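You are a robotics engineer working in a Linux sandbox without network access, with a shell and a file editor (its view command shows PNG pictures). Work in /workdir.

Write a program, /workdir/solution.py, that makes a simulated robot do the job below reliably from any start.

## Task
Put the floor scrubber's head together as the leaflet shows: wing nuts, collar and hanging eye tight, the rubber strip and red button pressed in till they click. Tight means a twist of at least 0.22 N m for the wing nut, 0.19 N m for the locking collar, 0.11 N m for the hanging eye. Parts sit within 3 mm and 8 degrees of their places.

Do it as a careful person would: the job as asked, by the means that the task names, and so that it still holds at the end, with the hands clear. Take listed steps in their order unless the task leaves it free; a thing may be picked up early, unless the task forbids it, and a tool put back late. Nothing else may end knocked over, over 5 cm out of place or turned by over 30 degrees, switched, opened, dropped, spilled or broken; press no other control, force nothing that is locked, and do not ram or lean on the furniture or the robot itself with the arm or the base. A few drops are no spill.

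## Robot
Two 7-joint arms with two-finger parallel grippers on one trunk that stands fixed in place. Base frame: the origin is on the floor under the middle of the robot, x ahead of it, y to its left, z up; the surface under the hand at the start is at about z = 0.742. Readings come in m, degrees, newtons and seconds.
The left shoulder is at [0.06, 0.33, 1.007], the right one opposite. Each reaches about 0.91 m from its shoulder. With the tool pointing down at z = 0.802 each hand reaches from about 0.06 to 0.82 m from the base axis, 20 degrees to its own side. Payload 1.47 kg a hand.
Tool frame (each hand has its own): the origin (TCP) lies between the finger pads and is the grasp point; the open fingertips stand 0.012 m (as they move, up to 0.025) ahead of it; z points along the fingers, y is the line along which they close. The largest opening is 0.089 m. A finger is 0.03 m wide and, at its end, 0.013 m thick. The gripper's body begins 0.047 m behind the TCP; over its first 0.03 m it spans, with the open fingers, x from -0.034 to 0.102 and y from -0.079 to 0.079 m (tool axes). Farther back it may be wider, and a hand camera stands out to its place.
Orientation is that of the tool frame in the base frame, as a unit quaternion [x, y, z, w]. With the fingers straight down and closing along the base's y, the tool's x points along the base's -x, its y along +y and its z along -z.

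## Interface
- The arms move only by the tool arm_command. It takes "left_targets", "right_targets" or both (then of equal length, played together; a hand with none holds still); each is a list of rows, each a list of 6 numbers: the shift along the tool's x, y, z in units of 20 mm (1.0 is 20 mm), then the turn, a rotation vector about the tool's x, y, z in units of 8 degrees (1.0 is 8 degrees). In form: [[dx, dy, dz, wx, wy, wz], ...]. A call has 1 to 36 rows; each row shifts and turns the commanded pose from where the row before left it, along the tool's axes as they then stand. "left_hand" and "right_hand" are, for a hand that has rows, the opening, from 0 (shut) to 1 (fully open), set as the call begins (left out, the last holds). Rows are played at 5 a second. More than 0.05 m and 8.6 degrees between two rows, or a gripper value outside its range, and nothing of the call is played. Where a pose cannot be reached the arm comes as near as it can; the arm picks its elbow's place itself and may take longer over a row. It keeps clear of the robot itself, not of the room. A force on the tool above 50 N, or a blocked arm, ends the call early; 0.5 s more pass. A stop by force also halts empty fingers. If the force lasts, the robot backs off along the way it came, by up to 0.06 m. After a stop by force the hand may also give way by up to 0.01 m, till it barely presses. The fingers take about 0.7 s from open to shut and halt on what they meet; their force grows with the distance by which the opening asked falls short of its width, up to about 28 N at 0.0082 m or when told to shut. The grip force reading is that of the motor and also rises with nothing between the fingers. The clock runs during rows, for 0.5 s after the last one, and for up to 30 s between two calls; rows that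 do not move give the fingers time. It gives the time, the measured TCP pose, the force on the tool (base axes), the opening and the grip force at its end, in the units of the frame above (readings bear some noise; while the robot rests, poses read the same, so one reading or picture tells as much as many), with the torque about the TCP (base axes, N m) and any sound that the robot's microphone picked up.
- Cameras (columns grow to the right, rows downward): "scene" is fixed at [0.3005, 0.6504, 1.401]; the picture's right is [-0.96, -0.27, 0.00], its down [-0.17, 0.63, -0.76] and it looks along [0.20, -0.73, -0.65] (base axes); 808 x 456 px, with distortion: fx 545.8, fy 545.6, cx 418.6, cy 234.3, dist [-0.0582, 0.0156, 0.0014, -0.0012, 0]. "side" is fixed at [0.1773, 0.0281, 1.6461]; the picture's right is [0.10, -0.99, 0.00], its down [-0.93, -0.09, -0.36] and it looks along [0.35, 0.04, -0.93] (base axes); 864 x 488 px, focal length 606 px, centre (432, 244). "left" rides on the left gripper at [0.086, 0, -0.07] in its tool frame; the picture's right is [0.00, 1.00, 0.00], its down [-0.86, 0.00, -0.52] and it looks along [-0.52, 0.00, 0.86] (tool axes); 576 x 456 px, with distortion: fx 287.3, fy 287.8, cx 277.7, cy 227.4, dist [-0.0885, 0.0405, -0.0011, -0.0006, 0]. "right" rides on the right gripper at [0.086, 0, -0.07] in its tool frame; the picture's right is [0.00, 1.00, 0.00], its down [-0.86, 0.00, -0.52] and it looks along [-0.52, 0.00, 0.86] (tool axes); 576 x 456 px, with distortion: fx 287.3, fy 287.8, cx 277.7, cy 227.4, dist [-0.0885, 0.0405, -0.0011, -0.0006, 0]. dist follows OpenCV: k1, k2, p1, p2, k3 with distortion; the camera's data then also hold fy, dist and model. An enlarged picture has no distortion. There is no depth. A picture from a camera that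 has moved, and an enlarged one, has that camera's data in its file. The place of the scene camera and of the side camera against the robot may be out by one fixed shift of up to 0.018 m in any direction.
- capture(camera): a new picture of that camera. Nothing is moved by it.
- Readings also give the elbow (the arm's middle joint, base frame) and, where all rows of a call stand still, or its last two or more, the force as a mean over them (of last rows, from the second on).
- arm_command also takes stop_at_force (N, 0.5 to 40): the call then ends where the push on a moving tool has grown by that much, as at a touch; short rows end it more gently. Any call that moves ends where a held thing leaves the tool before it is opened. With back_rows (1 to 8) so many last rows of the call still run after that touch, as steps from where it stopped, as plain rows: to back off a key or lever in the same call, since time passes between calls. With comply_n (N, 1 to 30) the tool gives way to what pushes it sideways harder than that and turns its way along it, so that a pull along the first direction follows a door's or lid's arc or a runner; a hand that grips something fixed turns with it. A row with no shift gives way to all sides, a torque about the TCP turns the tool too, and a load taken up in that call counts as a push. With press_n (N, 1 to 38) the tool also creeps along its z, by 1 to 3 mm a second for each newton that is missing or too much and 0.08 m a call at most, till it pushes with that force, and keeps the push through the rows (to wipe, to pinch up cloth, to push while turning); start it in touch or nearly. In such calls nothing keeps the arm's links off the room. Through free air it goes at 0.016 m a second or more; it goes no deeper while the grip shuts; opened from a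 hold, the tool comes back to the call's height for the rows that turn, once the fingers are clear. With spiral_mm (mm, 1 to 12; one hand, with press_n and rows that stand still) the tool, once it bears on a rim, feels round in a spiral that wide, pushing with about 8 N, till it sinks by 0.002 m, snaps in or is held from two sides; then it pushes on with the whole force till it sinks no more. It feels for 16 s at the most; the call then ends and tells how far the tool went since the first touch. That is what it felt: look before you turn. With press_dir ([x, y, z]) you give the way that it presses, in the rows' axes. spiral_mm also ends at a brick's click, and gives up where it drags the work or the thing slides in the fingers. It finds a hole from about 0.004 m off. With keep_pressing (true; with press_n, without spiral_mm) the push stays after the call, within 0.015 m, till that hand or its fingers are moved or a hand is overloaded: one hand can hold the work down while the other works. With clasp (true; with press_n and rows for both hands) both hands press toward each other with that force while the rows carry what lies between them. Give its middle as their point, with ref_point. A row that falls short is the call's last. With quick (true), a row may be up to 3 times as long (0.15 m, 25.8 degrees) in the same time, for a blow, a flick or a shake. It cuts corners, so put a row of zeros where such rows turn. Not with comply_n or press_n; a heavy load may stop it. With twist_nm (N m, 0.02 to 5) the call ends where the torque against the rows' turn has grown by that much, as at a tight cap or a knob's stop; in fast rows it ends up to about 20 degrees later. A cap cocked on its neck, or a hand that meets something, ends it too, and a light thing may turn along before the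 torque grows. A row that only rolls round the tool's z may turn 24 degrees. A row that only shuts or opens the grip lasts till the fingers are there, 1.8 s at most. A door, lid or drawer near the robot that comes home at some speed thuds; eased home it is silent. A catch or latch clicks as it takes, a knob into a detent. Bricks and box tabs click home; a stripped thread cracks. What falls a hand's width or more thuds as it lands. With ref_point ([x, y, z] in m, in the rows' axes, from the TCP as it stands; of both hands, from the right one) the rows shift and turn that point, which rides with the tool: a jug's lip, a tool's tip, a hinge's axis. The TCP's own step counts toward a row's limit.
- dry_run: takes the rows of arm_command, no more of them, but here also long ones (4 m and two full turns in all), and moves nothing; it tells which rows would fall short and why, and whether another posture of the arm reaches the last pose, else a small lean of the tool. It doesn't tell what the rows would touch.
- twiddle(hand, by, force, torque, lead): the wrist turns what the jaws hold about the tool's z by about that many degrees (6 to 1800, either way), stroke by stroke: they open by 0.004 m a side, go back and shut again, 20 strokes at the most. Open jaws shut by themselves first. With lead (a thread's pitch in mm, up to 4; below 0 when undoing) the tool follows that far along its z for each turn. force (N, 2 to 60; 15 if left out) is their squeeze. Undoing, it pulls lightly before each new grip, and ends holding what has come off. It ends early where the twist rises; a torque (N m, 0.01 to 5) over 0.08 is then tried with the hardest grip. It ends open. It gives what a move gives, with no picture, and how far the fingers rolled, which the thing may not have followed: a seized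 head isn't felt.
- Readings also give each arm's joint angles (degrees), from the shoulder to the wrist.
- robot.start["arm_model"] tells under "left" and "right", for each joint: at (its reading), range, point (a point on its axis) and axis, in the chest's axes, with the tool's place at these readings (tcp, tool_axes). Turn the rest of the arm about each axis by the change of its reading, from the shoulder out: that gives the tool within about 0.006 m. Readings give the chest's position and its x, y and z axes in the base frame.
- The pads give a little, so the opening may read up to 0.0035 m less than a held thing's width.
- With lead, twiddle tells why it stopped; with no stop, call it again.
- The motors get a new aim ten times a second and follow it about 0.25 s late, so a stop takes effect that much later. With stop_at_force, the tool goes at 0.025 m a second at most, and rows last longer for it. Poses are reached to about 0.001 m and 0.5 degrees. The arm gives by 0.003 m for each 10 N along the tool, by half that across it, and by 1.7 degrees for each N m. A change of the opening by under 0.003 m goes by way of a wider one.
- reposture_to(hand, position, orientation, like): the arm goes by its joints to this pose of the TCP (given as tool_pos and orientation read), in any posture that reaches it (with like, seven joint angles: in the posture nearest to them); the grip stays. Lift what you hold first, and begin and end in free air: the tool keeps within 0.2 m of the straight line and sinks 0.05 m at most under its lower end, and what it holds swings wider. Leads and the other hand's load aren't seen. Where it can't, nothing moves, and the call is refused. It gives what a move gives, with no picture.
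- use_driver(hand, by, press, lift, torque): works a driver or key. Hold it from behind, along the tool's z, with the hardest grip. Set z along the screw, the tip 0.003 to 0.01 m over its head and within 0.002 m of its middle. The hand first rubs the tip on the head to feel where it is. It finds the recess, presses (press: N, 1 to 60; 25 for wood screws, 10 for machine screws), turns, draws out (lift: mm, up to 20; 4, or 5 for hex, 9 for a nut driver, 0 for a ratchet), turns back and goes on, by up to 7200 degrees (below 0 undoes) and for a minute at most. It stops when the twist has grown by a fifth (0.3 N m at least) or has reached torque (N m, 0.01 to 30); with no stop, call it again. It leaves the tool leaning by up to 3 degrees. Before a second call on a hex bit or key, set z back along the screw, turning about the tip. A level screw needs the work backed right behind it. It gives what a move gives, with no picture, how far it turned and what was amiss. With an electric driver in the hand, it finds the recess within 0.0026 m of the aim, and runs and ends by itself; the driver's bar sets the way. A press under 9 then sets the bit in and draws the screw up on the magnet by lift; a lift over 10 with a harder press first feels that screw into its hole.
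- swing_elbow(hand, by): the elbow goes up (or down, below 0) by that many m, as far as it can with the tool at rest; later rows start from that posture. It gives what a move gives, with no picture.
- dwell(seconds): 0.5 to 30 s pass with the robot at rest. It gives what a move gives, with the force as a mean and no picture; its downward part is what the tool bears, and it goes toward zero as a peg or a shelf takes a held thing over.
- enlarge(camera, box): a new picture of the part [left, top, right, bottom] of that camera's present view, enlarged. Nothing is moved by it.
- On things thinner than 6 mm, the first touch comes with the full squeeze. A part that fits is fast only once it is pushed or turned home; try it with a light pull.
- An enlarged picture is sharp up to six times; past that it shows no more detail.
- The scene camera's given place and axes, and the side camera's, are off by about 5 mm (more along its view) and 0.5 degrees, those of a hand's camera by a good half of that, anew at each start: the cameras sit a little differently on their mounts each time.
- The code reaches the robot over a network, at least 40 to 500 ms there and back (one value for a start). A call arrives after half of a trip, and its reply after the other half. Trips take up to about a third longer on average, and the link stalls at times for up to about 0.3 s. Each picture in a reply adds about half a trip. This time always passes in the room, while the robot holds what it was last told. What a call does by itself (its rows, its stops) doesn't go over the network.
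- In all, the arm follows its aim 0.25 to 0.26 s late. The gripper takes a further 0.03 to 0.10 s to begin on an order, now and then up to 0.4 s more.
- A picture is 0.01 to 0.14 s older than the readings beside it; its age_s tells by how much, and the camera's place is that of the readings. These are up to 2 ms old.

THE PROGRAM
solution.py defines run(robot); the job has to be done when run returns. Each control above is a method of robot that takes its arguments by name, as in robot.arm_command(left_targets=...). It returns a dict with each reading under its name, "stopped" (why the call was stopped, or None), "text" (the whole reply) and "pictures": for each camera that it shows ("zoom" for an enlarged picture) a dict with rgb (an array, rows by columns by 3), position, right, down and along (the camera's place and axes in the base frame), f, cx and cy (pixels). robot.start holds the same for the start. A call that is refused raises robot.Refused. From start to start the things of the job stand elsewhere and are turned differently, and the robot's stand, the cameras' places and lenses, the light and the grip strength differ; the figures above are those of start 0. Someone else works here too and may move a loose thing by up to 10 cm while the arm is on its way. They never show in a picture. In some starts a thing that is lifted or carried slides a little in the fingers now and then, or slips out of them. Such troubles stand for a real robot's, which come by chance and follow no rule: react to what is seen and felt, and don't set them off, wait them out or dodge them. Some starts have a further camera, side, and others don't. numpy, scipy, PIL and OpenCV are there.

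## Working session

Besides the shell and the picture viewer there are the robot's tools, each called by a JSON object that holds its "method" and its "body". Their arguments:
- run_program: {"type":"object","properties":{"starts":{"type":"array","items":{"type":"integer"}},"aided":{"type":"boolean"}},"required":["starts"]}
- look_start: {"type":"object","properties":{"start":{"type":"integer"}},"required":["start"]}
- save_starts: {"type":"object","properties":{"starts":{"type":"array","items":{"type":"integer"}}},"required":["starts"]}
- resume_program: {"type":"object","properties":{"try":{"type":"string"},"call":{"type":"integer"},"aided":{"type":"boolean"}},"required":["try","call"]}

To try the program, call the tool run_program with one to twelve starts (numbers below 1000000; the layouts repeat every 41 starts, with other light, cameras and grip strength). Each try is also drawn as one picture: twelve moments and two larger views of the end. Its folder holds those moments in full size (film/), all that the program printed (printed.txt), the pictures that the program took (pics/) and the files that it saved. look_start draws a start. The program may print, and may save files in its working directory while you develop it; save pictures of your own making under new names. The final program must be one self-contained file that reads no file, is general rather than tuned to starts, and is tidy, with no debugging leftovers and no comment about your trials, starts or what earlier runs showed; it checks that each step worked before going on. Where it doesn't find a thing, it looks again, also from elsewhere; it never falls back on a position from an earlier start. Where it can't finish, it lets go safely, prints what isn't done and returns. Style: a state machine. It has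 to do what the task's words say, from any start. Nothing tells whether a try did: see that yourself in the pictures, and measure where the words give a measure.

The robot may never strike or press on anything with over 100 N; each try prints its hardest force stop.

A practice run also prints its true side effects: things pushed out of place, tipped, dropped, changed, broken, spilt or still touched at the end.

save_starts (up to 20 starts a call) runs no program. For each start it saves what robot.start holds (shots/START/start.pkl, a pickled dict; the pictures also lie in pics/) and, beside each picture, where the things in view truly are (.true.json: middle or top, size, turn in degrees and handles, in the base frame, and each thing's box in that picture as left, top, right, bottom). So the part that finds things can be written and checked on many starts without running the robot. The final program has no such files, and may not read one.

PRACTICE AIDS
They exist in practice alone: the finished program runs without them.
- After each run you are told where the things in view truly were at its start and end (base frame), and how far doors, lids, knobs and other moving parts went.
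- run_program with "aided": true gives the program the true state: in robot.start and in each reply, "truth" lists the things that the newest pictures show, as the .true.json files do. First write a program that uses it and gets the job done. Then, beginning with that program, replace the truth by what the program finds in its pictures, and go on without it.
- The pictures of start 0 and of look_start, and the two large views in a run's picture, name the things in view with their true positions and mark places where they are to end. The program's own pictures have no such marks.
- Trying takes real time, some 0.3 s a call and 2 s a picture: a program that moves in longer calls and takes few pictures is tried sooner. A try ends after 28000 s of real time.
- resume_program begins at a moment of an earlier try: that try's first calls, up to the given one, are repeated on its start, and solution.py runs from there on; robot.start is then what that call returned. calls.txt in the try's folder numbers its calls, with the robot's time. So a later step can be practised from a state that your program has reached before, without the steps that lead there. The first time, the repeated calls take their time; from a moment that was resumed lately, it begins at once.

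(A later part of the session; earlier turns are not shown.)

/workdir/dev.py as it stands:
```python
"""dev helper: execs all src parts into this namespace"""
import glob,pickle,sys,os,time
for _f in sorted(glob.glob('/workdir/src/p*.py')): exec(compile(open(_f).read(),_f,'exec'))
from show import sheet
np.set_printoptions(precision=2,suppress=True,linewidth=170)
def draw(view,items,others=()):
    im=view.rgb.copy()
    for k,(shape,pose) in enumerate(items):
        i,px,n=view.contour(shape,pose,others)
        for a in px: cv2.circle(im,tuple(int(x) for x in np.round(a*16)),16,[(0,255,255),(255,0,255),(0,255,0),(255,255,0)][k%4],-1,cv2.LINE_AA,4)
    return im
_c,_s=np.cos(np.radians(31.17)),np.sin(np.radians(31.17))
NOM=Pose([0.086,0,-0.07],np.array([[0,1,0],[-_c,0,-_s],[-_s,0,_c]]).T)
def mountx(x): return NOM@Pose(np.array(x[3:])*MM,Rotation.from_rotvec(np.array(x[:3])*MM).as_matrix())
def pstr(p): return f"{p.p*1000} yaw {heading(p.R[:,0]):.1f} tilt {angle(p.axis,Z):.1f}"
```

View /workdir/start0/pics/000_scene.png

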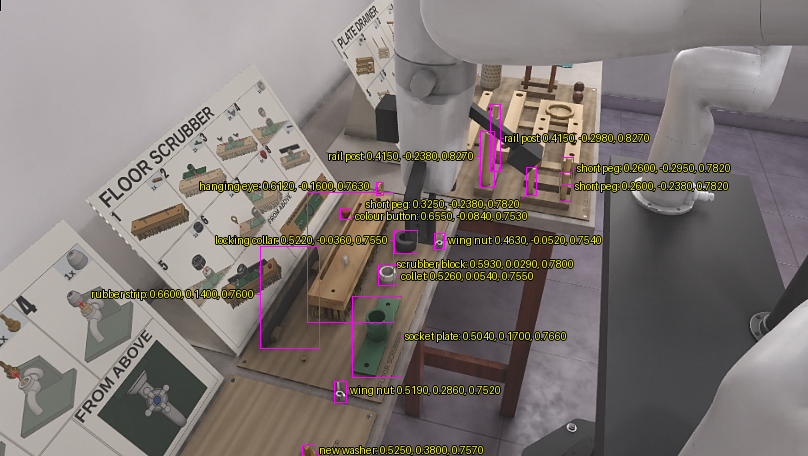

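View /workdir/start0/pics/000_side.png

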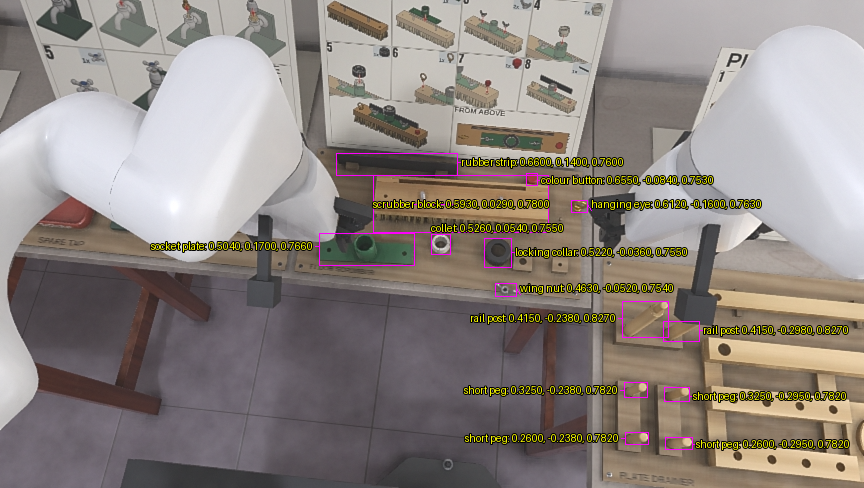

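View /workdir/start0/pics/000_left.png

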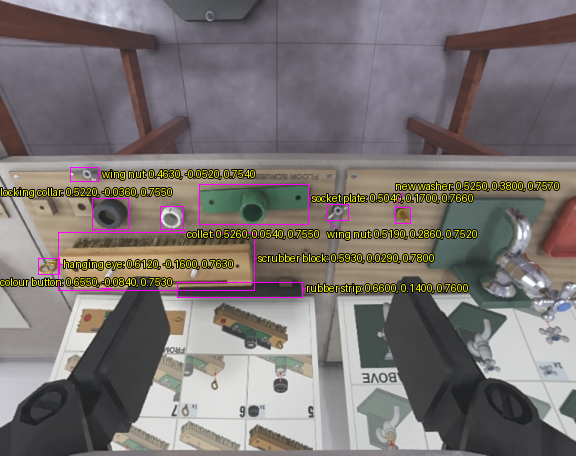

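```bash
cd /workdir; cat tab.py; python tab.py; cat show.py; cat solution.py; ls shots/0 shots/0/pics; cat shots/0/pics/000_scene.true.json | head -c 5000
```

```text
import json,glob,pickle,sys,os
import numpy as np
names=['scrubber block','socket plate','collet','wing nut','locking collar','rubber strip','colour button','hanging eye']
for s in sorted(int(x) for x in os.listdir('shots')):
    d=pickle.load(open(f'shots/{s}/start.pkl','rb'))
    T={}
    for f in glob.glob(f'shots/{s}/pics/*.true.json'):
        for t in json.load(open(f))['things']:
            T[(t['name'],tuple(t['centre']))]=t
    print('start',s,list(d['pictures']),'L',d['left_tool_pos'],'R',d['right_tool_pos'],'chest',d['chest position'])
    for n in names:
        for (m,c),t in T.items():
            if m==n: print('    %-16s'%n,c,t['size'],t['yaw'],t['tilt'],t['foot_top_z'], {k:v for k,v in t.items() if k not in('name','centre','size','yaw','tilt','foot_top_z','box')} or '')
    print('    others',sorted(set(m for m,c in T if m not in names)))
start 0 ['scene', 'right', 'left', 'side'] L [0.4167, 0.2017, 1.0387] R [0.4299, -0.1718, 1.0784] chest [0.0002, 0.0001, 1.0072]
    scrubber block   (0.593, 0.029, 0.78) [0.27, 0.058, 0.072] -88.0 0 [0.744, 0.816] 
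    socket plate     (0.504, 0.17, 0.766) [0.148, 0.034, 0.044] -87.0 0 [0.744, 0.788] 
    collet           (0.526, 0.054, 0.755) [0.03, 0.03, 0.021] -95.0 0 [0.744, 0.765] 
    wing nut         (0.519, 0.286, 0.752) [0.034, 0.014, 0.02] 131.0 22 [0.737, 0.767] 
    wing nut         (0.463, -0.052, 0.754) [0.034, 0.014, 0.02] -107.0 0 [0.744, 0.764] 
    locking collar   (0.522, -0.036, 0.755) [0.04, 0.04, 0.022] -93.0 0 [0.744, 0.766] 
    rubber strip     (0.66, 0.14, 0.76) [0.2, 0.006, 0.032] -90.0 0 [0.744, 0.776] 
    colour button    (0.655, -0.084, 0.753) [0.018, 0.018, 0.018] 175.0 0 [0.744, 0.762] 
    hanging eye      (0.612, -0.16, 0.763) [0.027, 0.012, 0.037] -98.0 0 [0.744, 0.781] 
    others ['new washer', 'rail post', 'short peg']
start 1 ['scene', 'right', 'left', 'side'] L [0.4295, 0.1726, 1.0232] R [0.4791, -0.1299, 1.0492] chest [0.0001, 0.0, 1.007]
    scrubber block   (0.641, 0.033, 0.78) [0.27, 0.058, 0.072] -84.0 0 [0.744, 0.816] 
    socket plate     (0.562, 0.131, 0.766) [0.148, 0.034, 0.044] -88.0 0 [0.744, 0.788] 
    collet           (0.706, 0.24, 0.755) [0.03, 0.03, 0.021] 121.0 0 [0.744, 0.765] 
    wing nut         (0.699, 0.289, 0.754) [0.034, 0.014, 0.02] -3.0 0 [0.744, 0.764] 
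    wing nut         (0.708, -0.058, 0.754) [0.034, 0.014, 0.02] -86.0 0 [0.744, 0.764] 
    locking collar   (0.554, -0.034, 0.755) [0.04, 0.04, 0.022] -27.0 0 [0.744, 0.766] 
    rubber strip     (0.71, 0.09, 0.76) [0.2, 0.006, 0.032] -90.0 0 [0.744, 0.776] 
    colour button    (0.513, 0.111, 0.753) [0.018, 0.018, 0.018] 49.0 0 [0.744, 0.762] 
    hanging eye      (0.603, -0.194, 0.763) [0.027, 0.012, 0.037] 11.0 0 [0.744, 0.781] 
    others ['cross handle', 'new washer', 'rail post', 'short peg']
start 2 ['scene', 'right', 'left', 'side'] L [0.3962, 0.2393, 1.0706] R [0.4411, -0.1401, 1.0356] chest [0.0001, -0.0, 1.0068]
    scrubber block   (0.594, 0.047, 0.78) [0.27, 0.058, 0.072] -91.0 0 [0.744, 0.816] 
    socket plate     (0.505, 0.166, 0.766) [0.148, 0.034, 0.044] -92.0 0 [0.744, 0.788] 
    collet           (0.599, 0.33, 0.755) [0.03, 0.03, 0.021] 87.0 0 [0.744, 0.765] 
    wing nut         (0.586, 0.222, 0.754) [0.034, 0.014, 0.02] -21.0 0 [0.744, 0.764] 
    wing nut         (0.542, -0.134, 0.754) [0.034, 0.014, 0.02] 46.0 0 [0.744, 0.764] 
    locking collar   (0.498, 0.03, 0.755) [0.04, 0.04, 0.022] -35.0 0 [0.744, 0.766] 
    rubber strip     (0.66, 0.14, 0.76) [0.2, 0.006, 0.032] -90.0 0 [0.744, 0.776] 
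    colour button    (0.476, -0.117, 0.753) [0.018, 0.018, 0.018] -62.0 0 [0.744, 0.762] 
    hanging eye      (0.493, -0.032, 0.763) [0.027, 0.012, 0.037] 73.0 0 [0.744, 0.781] 
    others ['cross handle', 'rail post', 'short peg']
start 3 ['scene', 'right', 'left', 'side'] L [0.3693, 0.1299, 1.0797] R [0.4261, -0.1806, 1.0599] chest [-0.0001, 0.0, 1.0069]
    scrubber block   (0.64, -0.047, 0.78) [0.27, 0.058, 0.072] -84.0 0 [0.744, 0.816] 
    socket plate     (0.548, 0.078, 0.766) [0.148, 0.034, 0.044] -89.0 0 [0.744, 0.788] 
    collet           (0.611, 0.128, 0.755) [0.03, 0.03, 0.021] 11.0 0 [0.744, 0.765] 
    wing nut         (0.664, 0.227, 0.754) [0.034, 0.014, 0.02] 14.0 0 [0.744, 0.764] 
    wing nut         (0.545, -0.085, 0.754) [0.034, 0.014, 0.02] 132.0 0 [0.744, 0.764] 
    locking collar   (0.595, -0.236, 0.755) [0.04, 0.04, 0.022] 35.0 0 [0.744, 0.766] 
    rubber strip     (0.71, 0.04, 0.76) [0.2, 0.006, 0.032] -90.0 0 [0.744, 0.776] 
    colour button    (0.559, -0.138, 0.753) [0.018, 0.018, 0.018] 169.0 0 [0.744, 0.762] 
    hanging eye      (0.688, -0.219, 0.763) [0.027, 0.012, 0.037] 128.0 0 [0.744, 0.781] 
    others ['new washer', 'rail post', 'short peg']
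start 4 ['scene', 'right', 'left', 'side'] L [0.3726, 0.1209, 1.0976] R [0.596, -0.2908, 1.0047] chest [0.0001, -0.0001, 1.007]
    scrubber block   (0.684, 0.034, 0.78) [0.27, 0.058, 0.072] 86.0 0 [0.744, 0.816] 
    socket plate     (0.598, 0.098, 0.766) [0.148, 0.034, 0.044] -91.0 0 [0.744, 0.788] 
    collet           (0.662, -0.174, 0.755) [0.03, 0.03, 0.021] -177.0 0 [0.744, 0.765] 
    wing nut         (0.73, 0.288, 0.754) [0.034, 0.014, 0.02] -46.0 0 [0.744, 0.764] 
    wing nut         (0.747, -0.107, 0.754) [0.034, 0.014, 0.02] -88.0 0 [0.744, 0.764] 
    locking collar   (0.588, -0.034, 0.755) [0.04, 0.04, 0.022] -36.0 0 [0.744, 0.766] 
    rubber strip     (0.76, 0.09, 0.76) [0.2, 0.006, 0.032] -90.0 0 [0.744, 0.776] 
    colour button    (0.706, -0.15, 0.753) [0.018, 0.018, 0.018] 51.0 0 [0.744, 0.762] 
    hanging eye      (0.588, -0.153, 0.763) [0.027, 0.012, 0.037] 113.0 0 [0.744, 0.781] 
    others ['cloth rail', 'rail post', 'short peg']
start 5 ['scene', 'right', 'left', 'side'] L [0.3836, 0.0779, 1.0979] R [0.4179, -0.1988, 1.0329] chest [0.0, 0.0, 1.007]
    scrubber block   (0.583, 0.001, 0.78) [0.27, 0.058, 0.072] -88.0 0 [0.744, 0.816] 
    socket plate     (0.512, 0.13, 0.766) [0.148, 0.034, 0.044] -90.0 0 [0.744, 0.788] 
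    collet           (0.47, -0.163, 0.755) [0.03, 0.03, 0.021] -72.0 0 [0.744, 0.765] 
    wing nut         (0.636, 0.318, 0.754) [0.034, 0.014, 0.02] -128.0 0 [0.744, 0.764] 
    wing nut         (0.497, -0.234, 0.75) [0.034, 0.014, 0.02] 87.0 0 [0.74, 0.76] 
    locking collar   (0.617, 0.183, 0.755) [0.04, 0.04, 0.022] 98.0 0 [0.744, 0.766] 
    rubber strip     (0.66, 0.09, 0.76) [0.2, 0.006, 0.032] -90.0 0 [0.744, 0.776] 
    colour button    (0.544, -0.185, 0.753) [0.018, 0.018, 0.018] -90.0 90 [0.74, 0.765] 
    hanging eye      (0.61, -0.161, 0.763) [0.027, 0.012, 0.037] 170.0 0 [0.744, 0.781] 
    others ['cloth rail', 'rail post', 'short peg']
start 6 ['scene', 'right', 'left', 'side'] L [0.4578, 0.2261, 1.0747] R [0.3759, -0.11, 1.0828] chest [0.0, -0.0, 1.0069]
    scrubber block   (0.593, 0.105, 0.78) [0.27, 0.058, 0.072] -90.0 0 [0.744, 0.816] 
    socket plate     (0.505, 0.225, 0.766) [0.148, 0.034, 0.044] -92.0 0 [0.744, 0.788] 
    collet           (0.653, 0.046, 0.755) [0.03, 0.03, 0.021] 168.0 0 [0.744, 0.765] 
    wing nut         (0.525, 0.126, 0.754) [0.034, 0.014, 0.02] 2.0 0 [0.744, 0.764] 
    wing nut         (0.578, -0.07, 0.754) [0.034, 0.014, 0.02] -42.0 0 [0.744, 0.764] 
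    locking collar   (0.512, 0.017, 0.755) [0.04, 0.04, 0.022] 71.0 0 [0.744, 0.766] 
    rubber strip     (0.66, 0.19, 0.76) [0.2, 0.006, 0.032] -90.0 0 [0.744, 0.776] 
    colour button    (0.647, -0.064, 0.753) [0.018, 0.018, 0.018] 92.0 0 [0.744, 0.762] 
    hanging eye      (0.531, -0.079, 0.763) [0.027, 0.012, 0.037] 36.0 0 [0.744, 0.781] 
    others ['new washer', 'rail post', 'short peg']
start 7 ['scene', 'right', 'left', 'side'] L [0.4301, 0.1705, 1.0443] R [0.4191, -0.1965, 1.0367] chest [-0.0002, -0.0001, 1.007]
    scrubber block   (0.601, 0.054, 0.78) [0.27, 0.058, 0.072] -90.0 0 [0.744, 0.816] 
    socket plate     (0.512, 0.18, 0.766) [0.148, 0.034, 0.044] -90.0 0 [0.744, 0.788] 
    collet           (0.563, -0.178, 0.753) [0.03, 0.03, 0.021] 110.0 14 [0.738, 0.768] 
    wing nut         (0.56, 0.335, 0.754) [0.034, 0.014, 0.02] 7.0 0 [0.744, 0.764] 
    wing nut         (0.533, -0.046, 0.754) [0.034, 0.014, 0.02] 33.0 0 [0.744, 0.764] 
    locking collar   (0.62, 0.235, 0.755) [0.04, 0.04, 0.022] 92.0 0 [0.744, 0.766] 
    rubber strip     (0.66, 0.14, 0.76) [0.2, 0.006, 0.032] -90.0 0 [0.744, 0.776] 
    colour button    (0.518, -0.11, 0.752) [0.018, 0.018, 0.018] 7.0 61 [0.738, 0.766] 
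    hanging eye      (0.459, 0.117, 0.759) [0.027, 0.012, 0.037] 35.0 0 [0.74, 0.777] 
    others ['chrome shroud', 'cross handle', 'new washer', 'rail post', 'short peg']
start 8 ['scene', 'right', 'left', 'side'] L [0.4099, 0.2153, 1.0789] R [0.447, -0.12, 1.0175] chest [0.0001, -0.0, 1.007]
    scrubber block   (0.631, 0.131, 0.78) [0.27, 0.058, 0.072] -93.0 0 [0.744, 0.816] 
    socket plate     (0.552, 0.267, 0.766) [0.148, 0.034, 0.044] 81.0 0 [0.744, 0.788] 
    collet           (0.537, 0.139, 0.755) [0.03, 0.03, 0.021] -149.0 0 [0.744, 0.765] 
    wing nut         (0.628, -0.035, 0.754) [0.034, 0.014, 0.02] 30.0 0 [0.744, 0.764] 
    wing nut         (0.672, -0.112, 0.754) [0.034, 0.014, 0.02] 64.0 0 [0.744, 0.764] 
    locking collar   (0.555, 0.009, 0.755) [0.04, 0.04, 0.022] 172.0 0 [0.744, 0.766] 
    rubber strip     (0.71, 0.19, 0.76) [0.2, 0.006, 0.032] -90.0 0 [0.744, 0.776] 
    colour button    (0.588, -0.086, 0.753) [0.018, 0.018, 0.018] 170.0 0 [0.744, 0.762] 
    hanging eye      (0.522, -0.087, 0.748) [0.027, 0.012, 0.037] -83.0 101 [0.739, 0.758] 
    others ['drainer frame', 'rail post', 'short peg']
start 9 ['scene', 'right', 'left', 'side'] L [0.4725, 0.3054, 1.0399] R [0.3724, -0.121, 1.0993] chest [-0.0001, 0.0001, 1.0068]
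    scrubber block   (0.59, 0.083, 0.78) [0.27, 0.058, 0.072] -84.0 0 [0.744, 0.816] 
    socket plate     (0.514, 0.182, 0.766) [0.148, 0.034, 0.044] -91.0 0 [0.744, 0.788] 
    collet           (0.488, 0.29, 0.753) [0.03, 0.03, 0.021] 56.0 18 [0.737, 0.77] 
    wing nut         (0.506, 0.058, 0.754) [0.034, 0.014, 0.02] 15.0 0 [0.744, 0.764] 
    wing nut         (0.592, -0.083, 0.754) [0.034, 0.014, 0.02] -13.0 0 [0.744, 0.764] 
    locking collar   (0.491, -0.032, 0.755) [0.04, 0.04, 0.022] -88.0 0 [0.744, 0.766] 
    rubber strip     (0.66, 0.14, 0.76) [0.2, 0.006, 0.032] -90.0 0 [0.744, 0.776] 
    colour button    (0.594, -0.125, 0.753) [0.018, 0.018, 0.018] -136.0 0 [0.744, 0.762] 
    hanging eye      (0.478, -0.113, 0.749) [0.027, 0.012, 0.037] 94.0 99 [0.739, 0.758] 
    others ['brass headgear', 'chrome shroud', 'cross handle', 'new washer', 'rail post', 'short peg']
start 10 ['scene', 'right', 'left', 'side'] L [0.4485, 0.1148, 1.0339] R [0.4165, -0.2021, 1.0391] chest [-0.0, 0.0, 1.007]
    scrubber block   (0.593, 0.037, 0.78) [0.27, 0.058, 0.072] -90.0 0 [0.744, 0.816] 
    socket plate     (0.524, 0.129, 0.766) [0.148, 0.034, 0.044] 92.0 0 [0.744, 0.788] 
    collet           (0.535, -0.163, 0.755) [0.03, 0.03, 0.021] -99.0 0 [0.744, 0.765] 
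    wing nut         (0.584, 0.296, 0.754) [0.034, 0.014, 0.02] -87.0 0 [0.744, 0.764] 
    wing nut         (0.485, -0.231, 0.75) [0.034, 0.014, 0.02] 113.0 0 [0.74, 0.76] 
    locking collar   (0.505, -0.069, 0.755) [0.04, 0.04, 0.022] -168.0 0 [0.744, 0.766] 
    rubber strip     (0.66, 0.09, 0.76) [0.2, 0.006, 0.032] -90.0 0 [0.744, 0.776] 
    colour button    (0.644, -0.201, 0.753) [0.018, 0.018, 0.018] -148.0 0 [0.744, 0.762] 
    hanging eye      (0.49, -0.126, 0.763) [0.027, 0.012, 0.037] -108.0 0 [0.744, 0.781] 
    others ['new washer', 'rail post', 'short peg']
start 11 ['scene', 'right', 'left', 'side'] L [0.3848, 0.0721, 1.0545] R [0.4099, -0.2147, 1.069] chest [0.0, -0.0002, 1.0071]
    scrubber block   (0.706, -0.05, 0.78) [0.27, 0.058, 0.072] -89.0 0 [0.744, 0.816] 
    socket plate     (0.609, 0.071, 0.766) [0.148, 0.034, 0.044] -84.0 0 [0.744, 0.788] 
    collet           (0.628, -0.039, 0.755) [0.03, 0.03, 0.021] -89.0 0 [0.744, 0.765] 
    wing nut         (0.711, 0.245, 0.754) [0.034, 0.014, 0.02] 169.0 0 [0.744, 0.764] 
    wing nut         (0.664, -0.277, 0.75) [0.034, 0.014, 0.02] -25.0 0 [0.74, 0.76] 
    locking collar   (0.571, -0.161, 0.755) [0.04, 0.04, 0.022] 80.0 0 [0.744, 0.766] 
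    rubber strip     (0.76, 0.04, 0.76) [0.2, 0.006, 0.032] -90.0 0 [0.744, 0.776] 
    colour button    (0.679, -0.233, 0.753) [0.018, 0.018, 0.018] -154.0 0 [0.744, 0.762] 
    hanging eye      (0.631, -0.169, 0.763) [0.027, 0.012, 0.037] 103.0 0 [0.744, 0.781] 
    others ['new washer', 'rail post', 'short peg']
start 12 ['scene', 'right', 'left', 'side'] L [0.4067, 0.2209, 1.0641] R [0.3663, -0.1387, 1.0932] chest [0.0, 0.0, 1.0069]
    scrubber block   (0.685, 0.099, 0.78) [0.27, 0.058, 0.072] -91.0 0 [0.744, 0.816] 
    socket plate     (0.612, 0.23, 0.766) [0.148, 0.034, 0.044] -90.0 0 [0.744, 0.788] 
    collet           (0.594, 0.094, 0.755) [0.03, 0.03, 0.021] -19.0 0 [0.744, 0.765] 
    wing nut         (0.71, 0.282, 0.754) [0.034, 0.014, 0.02] -53.0 0 [0.744, 0.764] 
    wing nut         (0.711, -0.105, 0.754) [0.034, 0.014, 0.02] -15.0 0 [0.744, 0.764] 
    locking collar   (0.57, 0.019, 0.755) [0.04, 0.04, 0.022] -56.0 0 [0.744, 0.766] 
    rubber strip     (0.76, 0.19, 0.76) [0.2, 0.006, 0.032] -90.0 0 [0.744, 0.776] 
    colour button    (0.751, 0.007, 0.753) [0.018, 0.018, 0.018] 130.0 0 [0.744, 0.762] 
    hanging eye      (0.633, -0.067, 0.763) [0.027, 0.012, 0.037] 5.0 0 [0.744, 0.781] 
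    others ['new washer', 'rail post', 'short peg']
start 13 ['scene', 'right', 'left', 'side'] L [0.4215, 0.1909, 1.0377] R [0.3786, -0.0996, 1.0801] chest [-0.0001, 0.0001, 1.0071]
    scrubber block   (0.699, 0.103, 0.78) [0.27, 0.058, 0.072] -86.0 0 [0.744, 0.816] 
    socket plate     (0.612, 0.23, 0.766) [0.148, 0.034, 0.044] -90.0 0 [0.744, 0.788] 
    collet           (0.627, 0.112, 0.755) [0.03, 0.03, 0.021] -84.0 0 [0.744, 0.765] 
    wing nut         (0.673, 0.269, 0.754) [0.034, 0.014, 0.02] -178.0 0 [0.744, 0.764] 
    wing nut         (0.658, -0.083, 0.754) [0.034, 0.014, 0.02] 163.0 0 [0.744, 0.764] 
    locking collar   (0.574, -0.037, 0.755) [0.04, 0.04, 0.022] 125.0 0 [0.744, 0.766] 
    rubber strip     (0.76, 0.19, 0.76) [0.2, 0.006, 0.032] -90.0 0 [0.744, 0.776] 
    colour button    (0.603, -0.109, 0.753) [0.018, 0.018, 0.018] 118.0 0 [0.744, 0.762] 
    hanging eye      (0.615, 0.03, 0.763) [0.027, 0.012, 0.037] -25.0 0 [0.744, 0.781] 
    others ['new washer', 'rail post', 'short peg']
start 14 ['scene', 'right', 'left', 'side'] L [0.3731, 0.274, 1.0913] R [0.4533, -0.0926, 1.009] chest [-0.0001, -0.0002, 1.0071]
    scrubber block   (0.599, 0.116, 0.78) [0.27, 0.058, 0.072] -89.0 0 [0.744, 0.816] 
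    socket plate     (0.496, 0.233, 0.766) [0.148, 0.034, 0.044] -98.0 0 [0.744, 0.788] 
    collet           (0.522, 0.101, 0.755) [0.03, 0.03, 0.021] -87.0 0 [0.744, 0.765] 
    wing nut         (0.528, 0.337, 0.75) [0.034, 0.014, 0.02] -146.0 0 [0.74, 0.76] 
    wing nut         (0.463, 0.114, 0.754) [0.034, 0.014, 0.02] 100.0 0 [0.744, 0.764] 
< truncated lines 175-255 >
...573, -0.086, 0.749) [0.027, 0.012, 0.037] 89.0 100 [0.739, 0.758] 
    others ['new washer', 'rail post', 'short peg']
start 22 ['scene', 'right', 'left', 'side'] L [0.4208, 0.1927, 1.0293] R [0.3566, -0.1616, 1.1037] chest [0.0, 0.0002, 1.0069]
    scrubber block   (0.639, 0.017, 0.78) [0.27, 0.058, 0.072] -90.0 0 [0.744, 0.816] 
    socket plate     (0.544, 0.217, 0.766) [0.148, 0.034, 0.044] -76.0 0 [0.744, 0.788] 
    collet           (0.628, 0.302, 0.755) [0.03, 0.03, 0.021] 18.0 0 [0.744, 0.765] 
    wing nut         (0.622, 0.184, 0.754) [0.034, 0.014, 0.02] -35.0 0 [0.744, 0.764] 
    wing nut         (0.704, -0.218, 0.754) [0.034, 0.014, 0.02] -138.0 0 [0.744, 0.764] 
    locking collar   (0.56, -0.026, 0.755) [0.04, 0.04, 0.022] -84.0 0 [0.744, 0.766] 
    rubber strip     (0.71, 0.09, 0.76) [0.2, 0.006, 0.032] -90.0 0 [0.744, 0.776] 
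    colour button    (0.702, -0.106, 0.753) [0.018, 0.018, 0.018] -83.0 0 [0.744, 0.762] 
    hanging eye      (0.617, -0.167, 0.763) [0.027, 0.012, 0.037] 104.0 0 [0.744, 0.781] 
    others ['cross handle', 'new washer', 'rail post', 'short peg']
start 23 ['scene', 'right', 'left', 'side'] L [0.4406, 0.1422, 1.0639] R [0.4084, -0.2177, 1.0246] chest [-0.0001, -0.0001, 1.0067]
    scrubber block   (0.639, 0.015, 0.78) [0.27, 0.058, 0.072] -85.0 0 [0.744, 0.816] 
    socket plate     (0.562, 0.13, 0.766) [0.148, 0.034, 0.044] -90.0 0 [0.744, 0.788] 
    collet           (0.611, -0.165, 0.755) [0.03, 0.03, 0.021] 176.0 0 [0.744, 0.765] 
    wing nut         (0.514, 0.112, 0.754) [0.034, 0.014, 0.02] -112.0 0 [0.744, 0.764] 
    wing nut         (0.7, -0.174, 0.754) [0.034, 0.014, 0.02] 45.0 0 [0.744, 0.764] 
    locking collar   (0.614, -0.231, 0.754) [0.04, 0.04, 0.022] -168.0 8 [0.739, 0.768] 
    rubber strip     (0.71, 0.09, 0.76) [0.2, 0.006, 0.032] -90.0 0 [0.744, 0.776] 
    colour button    (0.564, 0.031, 0.753) [0.018, 0.018, 0.018] -179.0 0 [0.744, 0.762] 
    hanging eye      (0.672, -0.234, 0.759) [0.027, 0.012, 0.037] -1.0 0 [0.74, 0.777] 
    others ['new washer', 'rail post', 'short peg']
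start 24 ['scene', 'right', 'left', 'side'] L [0.4304, 0.1701, 1.062] R [0.407, -0.2201, 1.0405] chest [-0.0, -0.0, 1.007]
    scrubber block   (0.626, 0.056, 0.78) [0.27, 0.058, 0.072] -83.0 0 [0.744, 0.816] 
    socket plate     (0.538, 0.266, 0.766) [0.148, 0.034, 0.044] -98.0 0 [0.744, 0.788] 
    collet           (0.538, -0.121, 0.755) [0.03, 0.03, 0.021] -44.0 0 [0.744, 0.765] 
    wing nut         (0.62, 0.239, 0.754) [0.034, 0.014, 0.02] 132.0 0 [0.744, 0.764] 
    wing nut         (0.69, -0.133, 0.754) [0.034, 0.014, 0.02] 33.0 0 [0.744, 0.764] 
    locking collar   (0.605, -0.122, 0.755) [0.04, 0.04, 0.022] 104.0 0 [0.744, 0.766] 
    rubber strip     (0.71, 0.14, 0.76) [0.2, 0.006, 0.032] -90.0 0 [0.744, 0.776] 
    colour button    (0.702, -0.016, 0.753) [0.018, 0.018, 0.018] -71.0 0 [0.744, 0.762] 
    hanging eye      (0.546, 0.008, 0.763) [0.027, 0.012, 0.037] 105.0 0 [0.744, 0.781] 
    others ['drainer frame', 'rail post', 'short peg']
start 25 ['scene', 'right', 'left', 'side'] L [0.3792, 0.2652, 1.1049] R [0.3791, -0.0972, 1.0594] chest [-0.0, 0.0, 1.0071]
    scrubber block   (0.643, 0.105, 0.78) [0.27, 0.058, 0.072] -90.0 0 [0.744, 0.816] 
    socket plate     (0.552, 0.271, 0.766) [0.148, 0.034, 0.044] 112.0 0 [0.744, 0.788] 
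    collet           (0.704, 0.04, 0.755) [0.03, 0.03, 0.021] -88.0 0 [0.744, 0.765] 
    wing nut         (0.682, 0.38, 0.754) [0.034, 0.014, 0.02] -85.0 0 [0.744, 0.764] 
    wing nut         (0.551, 0.118, 0.754) [0.034, 0.014, 0.02] -18.0 0 [0.744, 0.764] 
    locking collar   (0.562, 0.058, 0.755) [0.04, 0.04, 0.022] -107.0 0 [0.744, 0.766] 
    rubber strip     (0.71, 0.19, 0.76) [0.2, 0.006, 0.032] -90.0 0 [0.744, 0.776] 
    colour button    (0.567, -0.051, 0.753) [0.018, 0.018, 0.018] 129.0 0 [0.744, 0.762] 
    hanging eye      (0.516, -0.039, 0.763) [0.027, 0.012, 0.037] -119.0 0 [0.744, 0.781] 
    others ['new washer', 'rail post', 'short peg']
start 26 ['scene', 'right', 'left', 'side'] L [0.4255, 0.1819, 1.0223] R [0.4379, -0.1502, 1.0619] chest [-0.0002, -0.0002, 1.0071]
    scrubber block   (0.599, 0.09, 0.78) [0.27, 0.058, 0.072] -85.0 0 [0.744, 0.816] 
    socket plate     (0.512, 0.186, 0.766) [0.148, 0.034, 0.044] -86.0 0 [0.744, 0.788] 
    collet           (0.482, 0.069, 0.755) [0.03, 0.03, 0.021] 120.0 0 [0.744, 0.765] 
    wing nut         (0.601, 0.258, 0.754) [0.034, 0.014, 0.02] -29.0 0 [0.744, 0.764] 
    wing nut         (0.617, -0.105, 0.754) [0.034, 0.014, 0.02] 119.0 0 [0.744, 0.764] 
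    locking collar   (0.537, 0.309, 0.755) [0.04, 0.04, 0.022] -179.0 0 [0.744, 0.766] 
    rubber strip     (0.66, 0.14, 0.76) [0.2, 0.006, 0.032] -90.0 0 [0.744, 0.776] 
    colour button    (0.627, -0.151, 0.753) [0.018, 0.018, 0.018] -52.0 0 [0.744, 0.762] 
    hanging eye      (0.491, -0.129, 0.763) [0.027, 0.012, 0.037] 24.0 0 [0.744, 0.781] 
    others ['new washer', 'rail post', 'short peg']
start 27 ['scene', 'right', 'left', 'side'] L [0.3839, 0.0773, 1.108] R [0.4248, -0.3233, 1.0027] chest [0.0002, -0.0002, 1.0069]
    scrubber block   (0.593, -0.08, 0.78) [0.27, 0.058, 0.072] -91.0 0 [0.744, 0.816] 
    socket plate     (0.556, 0.181, 0.766) [0.148, 0.034, 0.044] 85.0 0 [0.744, 0.788] 
    collet           (0.5, -0.111, 0.755) [0.03, 0.03, 0.021] 152.0 0 [0.744, 0.765] 
    wing nut         (0.65, 0.222, 0.754) [0.034, 0.014, 0.02] 55.0 0 [0.744, 0.764] 
    wing nut         (0.611, -0.296, 0.75) [0.034, 0.014, 0.02] 154.0 0 [0.74, 0.76] 
    locking collar   (0.47, -0.286, 0.755) [0.04, 0.04, 0.022] -76.0 0 [0.744, 0.766] 
    rubber strip     (0.66, 0.04, 0.76) [0.2, 0.006, 0.032] -90.0 0 [0.744, 0.776] 
    colour button    (0.528, 0.001, 0.753) [0.018, 0.018, 0.018] -28.0 0 [0.744, 0.762] 
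    hanging eye      (0.541, -0.254, 0.749) [0.027, 0.012, 0.037] 176.0 99 [0.74, 0.758] 
    others ['cloth rail', 'rail post', 'short peg']
start 28 ['scene', 'right', 'left', 'side'] L [0.4618, 0.302, 1.0326] R [0.3835, -0.0789, 1.075] chest [0.0, -0.0002, 1.007]
    scrubber block   (0.605, 0.165, 0.78) [0.27, 0.058, 0.072] -87.0 0 [0.744, 0.816] 
    socket plate     (0.515, 0.266, 0.766) [0.148, 0.034, 0.044] -101.0 0 [0.744, 0.788] 
    collet           (0.516, 0.157, 0.755) [0.03, 0.03, 0.021] -95.0 0 [0.744, 0.765] 
    wing nut         (0.508, 0.433, 0.754) [0.034, 0.014, 0.02] -108.0 0 [0.744, 0.764] 
    wing nut         (0.627, -0.062, 0.754) [0.034, 0.014, 0.02] 117.0 0 [0.744, 0.764] 
    locking collar   (0.532, 0.066, 0.755) [0.04, 0.04, 0.022] -92.0 0 [0.744, 0.766] 
    rubber strip     (0.66, 0.24, 0.76) [0.2, 0.006, 0.032] -90.0 0 [0.744, 0.776] 
    colour button    (0.491, -0.076, 0.749) [0.018, 0.018, 0.018] 151.0 0 [0.74, 0.758] 
    hanging eye      (0.55, -0.027, 0.763) [0.027, 0.012, 0.037] 29.0 0 [0.744, 0.781] 
    others ['new washer', 'rail post', 'short peg']
start 29 ['scene', 'right', 'left', 'side'] L [0.3643, 0.1436, 1.0811] R [0.4418, -0.1381, 1.0212] chest [0.0002, -0.0001, 1.0069]
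    scrubber block   (0.643, 0.049, 0.78) [0.27, 0.058, 0.072] -94.0 0 [0.744, 0.816] 
    socket plate     (0.56, 0.119, 0.766) [0.148, 0.034, 0.044] -87.0 0 [0.744, 0.788] 
    collet           (0.687, 0.239, 0.755) [0.03, 0.03, 0.021] 124.0 0 [0.744, 0.765] 
    wing nut         (0.55, 0.24, 0.751) [0.034, 0.014, 0.02] 160.0 16 [0.739, 0.764] 
    wing nut         (0.549, -0.238, 0.746) [0.034, 0.014, 0.02] 34.0 97 [0.735, 0.757] 
    locking collar   (0.543, -0.006, 0.755) [0.04, 0.04, 0.022] 33.0 0 [0.744, 0.766] 
    rubber strip     (0.71, 0.09, 0.76) [0.2, 0.006, 0.032] -90.0 0 [0.744, 0.776] 
    colour button    (0.59, -0.152, 0.753) [0.018, 0.018, 0.018] 167.0 0 [0.744, 0.762] 
    hanging eye      (0.64, -0.139, 0.763) [0.027, 0.012, 0.037] 36.0 0 [0.744, 0.781] 
    others ['new washer', 'rail post', 'short peg']
import pickle,sys,numpy as np,cv2
def sheet(ims,out,cols=4,scale=1.0,labels=None):
    h=max(i.shape[0] for i in ims);w=max(i.shape[1] for i in ims)
    rows=(len(ims)+cols-1)//cols
    M=np.zeros((h*rows,w*cols,3),np.uint8)
    for k,i in enumerate(ims):
        y,x=(k//cols)*h,(k%cols)*w
        M[y:y+i.shape[0],x:x+i.shape[1]]=i
        if labels: cv2.putText(M,str(labels[k]),(x+4,y+int(18/scale)),0,0.55/scale,(255,255,0),max(1,int(1.5/scale)))
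    if scale!=1: M=cv2.resize(M,None,fx=scale,fy=scale,interpolation=cv2.INTER_AREA)
    cv2.imwrite(out,M[...,::-1])
if __name__=='__main__':
    L=pickle.load(open(sys.argv[1],'rb'))
    tags=sys.argv[2].split(',')
    idx=[i for t in tags for i,p in enumerate(L) if p['tag']==t or str(i)==t]
    sheet([L[i]['rgb'] for i in idx],sys.argv[5] if len(sys.argv)>5 else 'v/a.png',int(sys.argv[3]),float(sys.argv[4]),[f"{i} {L[i]['tag']}" for i in idx])
import sys; sys.path.insert(0,'/workdir')
from exp import *
def run(robot):
    e=resume(robot,'008_start26'); L,R=e.L,e.R
    def tr(*names): print('     ',[(n,t['centre'],t['yaw'],t['tilt'],t['foot_top_z']) for n in names for t in [e.truth(n)] if t])
    B=Pose([.59815,.09036,.796],turn(Z,-85.4))
    S=Pose([.66,.14,.744],turn(Z,-90)); G=Pose([-0.036,0,0.016+0.025],DOWNWARD)
    T=S@G
    R.move(Pose([.5,-.2,.95],pointing_down(-60,-20)))
    yaw_to(L,[.6,.2,.95],270,0); L.move(T.shifted([0,0,0.06]),opening=0.02); say(L,'over'); L.rest()
    for attempt in range(3):
        V=[L.look(S([-0.07,0,0.016]),0.1),L.look()]; S=fit(STRIP,S,V,LEVEL); print(pstr(S),agreement(STRIP,S,V))
        for v in V: keep(v,'strip',[(STRIP,S)])
        T=S@G; s=L.move(T,step=0.015); say(L,'down',s); L.grip(0); say(L,'grip'); H=L.pose.inv@S; print(H.p,H.R); H=Pose([H.p[0],0,H.p[2]],turn(Y,180-np.degrees(np.arcsin(H.R[0,2]))))
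        print(H.p,H.R)
        s=L.move(L.aim.shifted([0,0,0.02]),L.aim.shifted([0,0,0.09]),step=0.01); say(L,'up',s)
        if L.width>0.004: break
        L.move((S@G).shifted([0,0,0.06]),opening=0.02); L.rest(); L.look(); t=e.truth('rubber strip'); S=Pose([*t['centre'][:2],.744],S.R); print(t)
    T=B@Pose([0,0.021,0.012])@H.inv
    L.move(T.shifted([0,0,0.02]),T); 
    def at(dx,dy,z,pitch,roll):
        c=np.array([-0.1,0.003,0]); 
        return B@Pose(np.array([-100+dx,24+dy,z])*MM,turn(Y,-pitch)@turn(X,-roll))@Pose(-c)@H.inv
    for ex,ey,ez in [(0,0,0),(0,.8,0),(0,-.8,0),(1.5,0,0),(-1.5,0,0),(1,.6,1),(-1,-.6,-1),(0,0,0)]:
        L.move(at(0,0,12,0,0)); L.rest(); Q=L.pose@H
        V=[L.look(B([-0.09,0.005,0.01]),0.08)]
        B=fit(BLOCK,B,V,LEVEL,others=[(STRIP,Q)],spreads=(3,2,1.2,.7,.4,.2)); Q=fit(STRIP,Q,V,INHAND(L.pose)[:1]); print(pstr(B),pstr(B.inv@Q),(L.pose.inv@Q).p*1000); tr('rubber strip','scrubber block')
        keep(V[0],'try',[(STRIP,Q),(BLOCK,B)]); H=L.pose.inv@Q
        B0=B; B=B@Pose([ex*MM,ey*MM,0],turn(Z,0.3*ez))
        L.move(at(4,-1.4,2,3,10))
        s=L.move(L.aim.shifted([0,0,-0.005]),step=0.001,stop_at_force=2)
        Q=B0.inv@L.pose@H; z=Q([-0.1,0.003,0])[2]*1000; print((ex,ey,ez),'touch',Q([-0.1,0.003,0])*1000,L.read('ft_force'),'stop' if s else '')
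        s=L.move(at(4,1.4,z-0.7,3,10),at(4,0.6,-3.5,3,0),step=0.001); say(L,'zip',s)
        s=L.move(at(-2.5,0.3,-3.5,3,0),step=0.002); say(L,'end',s)
        s=L.move(at(-2.5,0.2,-3.5,1.5,0),at(-2.5,0.2,-3.5,0,0),step=0.001); say(L,'level',s)
        s=L.move(L.aim.shifted([0,0,-0.0025]),step=0.001,stop_at_force=4); Q=B0.inv@L.pose@H; print('   ',pstr(Q),L.read('ft_force'),'stop' if s else '', 'snap' in L.readings['text'],flush=True)
        L.rest(); V=[L.look(B([-0.07,0.015,0.005]),0.1)]; keep(V[0],'try',[(STRIP,L.pose@H)]); tr('rubber strip','scrubber block')
        B=B0@Pose([(ex-2.5)*MM,0,0])
        if (ex,ey,ez)==(0,0,0) and len(LOG)>8: break
        L.move(L.aim.shifted([0,0,0.012]),step=0.003)
        if L.width<0.004: break
    for k in range(10):
        s=L.play([[0,0,0.05,0,0,0],STILL,STILL]); say(L,'push',s)
        if L.read('ft_force')[2]>12: break
    L.look(); tr('rubber strip','scrubber block')
    save()
shots/0:
pics
start.pkl

shots/0/pics:
000_left.json
000_left.png
000_left.true.json
000_right.json
000_right.png
000_right.true.json
000_scene.json
000_scene.png
000_scene.true.json
000_side.json
000_side.png
000_side.true.json
{"time_s": 0.0, "things": [{"name": "scrubber block", "centre": [0.593, 0.029, 0.78], "size": [0.27, 0.058, 0.072], "yaw": -88.0, "tilt": 0, "foot_top_z": [0.744, 0.816], "box": [307, 192, 393, 322]}, {"name": "socket plate", "centre": [0.504, 0.17, 0.766], "size": [0.148, 0.034, 0.044], "yaw": -87.0, "tilt": 0, "foot_top_z": [0.744, 0.788], "box": [352, 296, 401, 377]}, {"name": "collet", "centre": [0.526, 0.054, 0.755], "size": [0.03, 0.03, 0.021], "yaw": -95.0, "tilt": 0, "foot_top_z": [0.744, 0.765], "box": [378, 265, 397, 285]}, {"name": "wing nut", "centre": [0.519, 0.286, 0.752], "size": [0.034, 0.014, 0.02], "yaw":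 131.0, "tilt": 22, "foot_top_z": [0.737, 0.767], "box": [334, 381, 346, 402]}, {"name": "wing nut", "centre": [0.463, -0.052, 0.754], "size": [0.034, 0.014, 0.02], "yaw": -107.0, "tilt": 0, "foot_top_z": [0.744, 0.764], "box": [434, 233, 444, 249]}, {"name": "locking collar", "centre": [0.522, -0.036, 0.755], "size": [0.04, 0.04, 0.022], "yaw": -93.0, "tilt": 0, "foot_top_z": [0.744, 0.766], "box": [394, 230, 417, 253]}, {"name": "rubber strip", "centre": [0.66, 0.14, 0.76], "size": [0.2, 0.006, 0.032], "yaw": -90.0, "tilt": 0, "foot_top_z": [0.744, 0.776], "box": [260, 246, 319, 348]}, {"name": "colour button", "centre": [0.655, -0.084, 0.753], "size": [0.018, 0.018, 0.018], "yaw": 175.0, "tilt": 0, "foot_top_z": [0.744, 0.762], "box": [340, 208, 351, 219]}, {"name": "hanging eye", "centre": [0.612, -0.16, 0.763], "size": [0.027, 0.012, 0.037], "yaw": -98.0, "tilt": 0, "foot_top_z": [0.744, 0.781], "box": [376, 182, 383, 195]}, {"name": "rail post", "centre": [0.415, -0.238, 0.827], "size": [0.018, 0.018, 0.166], "yaw": -90.0, "tilt": 0, "foot_top_z": [0.744, 0.91], "box": [480, 131, 494, 187]}, {"name": "rail post", "centre": [0.415, -0.298, 0.827], "size": [0.018, 0.018, 0.166], "yaw": -90.0, "tilt": 0, "foot_top_z": [0.744, 0.91], "box": [490, 104, 500, 171]}, {"name": "short peg", "centre": [0.325, -0.238, 0.782], "size": [0.012, 0.012, 0.076], "yaw": -90.0, "tilt": 0, "foot_top_z": [0.744, 0.82], "box": [526, 167, 536, 195]}, {"name": "short peg", "centre": [0.325, -0.295, 0.782], "size": [0.012, 0.012, 0.076], "yaw": -90.0, "tilt": 0, "foot_top_z": [0.744, 0.82]}, {"name": "short peg", "centre": [0.26, -0.238, 0.782], "size": [0.012, 0.012, 0.076], "yaw": -90.0, "tilt": 0, "foot_top_z": [0.744, 0.82], "box": [559, 172, 571, 201]}, {"name": "new washer", "centre":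 [0.525, 0.38, 0.757], "size": [0.017, 0.017, 0.027], "yaw": -90.0, "tilt": 0, "foot_top_z": [0.744, 0.771], "box": [302, 445, 315, 464]}, {"name": "short peg", "centre": [0.26, -0.295, 0.782], "size": [0.012, 0.012, 0.076], "yaw": -90.0, "tilt": 0, "foot_top_z": [0.744, 0.82], "box": [561, 157, 573, 184]}]}
```

```bash
cd /workdir; cat > t.py <<'E'
from dev import *
d=pickle.load(open('shots/0/start.pkl','rb'))
np.set_printoptions(precision=4)
for s in ('left','right'):
    m=d['arm_model'][s]
    print(s, {k:v for k,v in m.items() if k!='joints'})
    for j in m['joints']: print('  ',j)
print(d.keys())
L=pickle.load(open('runs/022_start26/log.pkl','rb'))
print([(l['raw'].shape,l['f'],l['centre']) for l in L[:3]])
E
python t.py; ls runs | tail -5; cat runs/022_start26/calls.txt | tail -5 | cut -c1-300; ls runs/022_start26/pics | head -5; cat $(ls runs/022_start26/pics/*zoom*.json | head -1)
```

```text
left {'at': [38.39, -20.24, -15.8, 124.55, -5.59, 75.06, -155.01], 'range': [[-175.0, 175.0], [-116.0, 118.0], [-175.0, 175.0], [-3.0, 181.0], [-175.0, 175.0], [-95.0, 178.0], [-175.0, 175.0]], 'point': [[0.06, 0.33, 0.0], [0.06, 0.33, 0.0], [-0.0195, 0.393, 0.2749], [0.0266, 0.3747, 0.2924], [0.3478, 0.2335, 0.2786], [0.3478, 0.2335, 0.2786], [0.4167, 0.2014, 0.1816]], 'axis': [[0.0, 0.0, -1.0], [0.621, 0.7838, 0.0], [0.2712, -0.2149, -0.9382], [0.3973, 0.9128, -0.0942], [-0.8759, 0.4079, 0.2578], [0.4221, 0.9065, 0.0], [0.0, 0.0, 1.0]], 'slides': [False, False, False, False, False, False, False], 'tcp': [0.4167, 0.2014, 0.0318], 'tool_axes': [[-1.0, -0.0003, 0.0], [-0.0003, 1.0, 0.0], [0.0, 0.0, -1.0]]}
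018_start26
019_start26
020_start26
021_start26
022_start26
121 166.4 s arm_command
122 167.7 s arm_command
123 168.9 s arm_command
124 170.1 s arm_command
125 170.2 s enlarge
000_left.json
000_left.png
000_right.json
000_right.png
000_scene.json
{"position": [0.6594, 0.2625, 0.916], "right": [1.0, -0.0026, 0.0039], "down": [-0.0043, -0.8586, 0.5126], "along": [0.0019, -0.5126, -0.8586], "f": 717.3, "cx": 290.6, "cy": 400.1, "age_s": 0.038}Traceback (most recent call last):
  File "/workdir/t.py", line 7, in <module>
    for j in m['joints']: print('  ',j)
             ~^^^^^^^^^^
KeyError: 'joints'
```

```bash
cd /workdir; cat > t.py <<'E'
from dev import *
import json
d=pickle.load(open('shots/0/start.pkl','rb'))
np.set_printoptions(precision=4)
m=d['arm_model']['right']; print(m)
print(d.keys())
L=pickle.load(open('runs/022_start26/log.pkl','rb'))
print([(l['raw'].shape,l['f'],l['centre']) for l in L[:3]])
print({k:v for k,v in d['pictures']['left'].items() if k!='rgb'})
E
python t.py; cp src/p40_arm.py v/p40_old.py; grep -h "would fall\|in reach" runs/*/printed.txt | cut -c1-420 | sort | uniq | awk 'NR%9==1' | head -8
```

```text
{'at': [83.98, -25.14, -48.61, 113.41, -18.73, 84.11, -139.8], 'range': [[-175.0, 175.0], [-116.0, 118.0], [-175.0, 175.0], [-3.0, 181.0], [-175.0, 175.0], [-95.0, 178.0], [-175.0, 175.0]], 'point': [[0.06, -0.33, 0.0], [0.06, -0.33, 0.0], [0.0469, -0.4538, 0.2652], [0.0894, -0.4267, 0.28], [0.3714, -0.221, 0.3181], [0.3714, -0.221, 0.3181], [0.4296, -0.172, 0.2212]], 'axis': [[0.0, 0.0, 1.0], [-0.9945, 0.105, 0.0], [-0.0446, -0.4225, 0.9053], [-0.5863, 0.7448, 0.3187], [0.76, 0.6419, -0.1019], [-0.6453, 0.7639, -0.0008], [0.0011, -0.0001, -1.0]], 'slides': [False, False, False, False, False, False, False], 'tcp': [0.4298, -0.172, 0.0714],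 'tool_axes': [[-1.0, 0.0002, -0.0011], [0.0002, 1.0, -0.0001], [0.0011, -0.0001, -1.0]]}
dict_keys(['stopped', 'text', 't', 'left_tool_pos', 'left_orientation', 'left_ft_force', 'left_moment', 'left_gripper_width', 'left_finger_force', 'left_joint angles', 'left_elbow', 'right_tool_pos', 'right_orientation', 'right_ft_force', 'right_moment', 'right_gripper_width', 'right_finger_force', 'right_joint angles', 'right_elbow', 'chest position', 'chest axes', 'pictures', 'arm_model'])
[((454, 576, 3), 717.3, array([290.1, 399.6])), ((454, 576, 3), 273.4, array([276.6, 225.3])), ((454, 576, 3), 693.6, array([297.6, 425.2]))]
{'position': array([0.3301, 0.2023, 1.1091]), 'right': array([-0.0013,  1.    ,  0.0009]), 'down': array([0.8556, 0.0006, 0.5176]), 'along': array([ 0.5176,  0.0015, -0.8556]), 'f': 287.3, 'cx': 277.7, 'cy': 227.4, 'fy': 287.8, 'dist': array([-0.0885,  0.0405, -0.0011, -0.0006,  0.    ]), 'model': 'radial', 'age_s': 0.114}
6.0596582889556885 {'stopped': None, 'text': 'left hand would fall short: row 1 (row 1: the arm is stretched; short by 0.149 m and 0.0 degrees; no clear posture reaches the last pose from here)', 'left hand would fall short': 'row 1 (row 1: the arm is stretched; short by 0.149 m and 0.0 degrees; no clear posture reaches the last pose from here)', 'truth': [{'name': 'scrubber block', 'centre': [0.593, 0.029, 0.78], 's
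```

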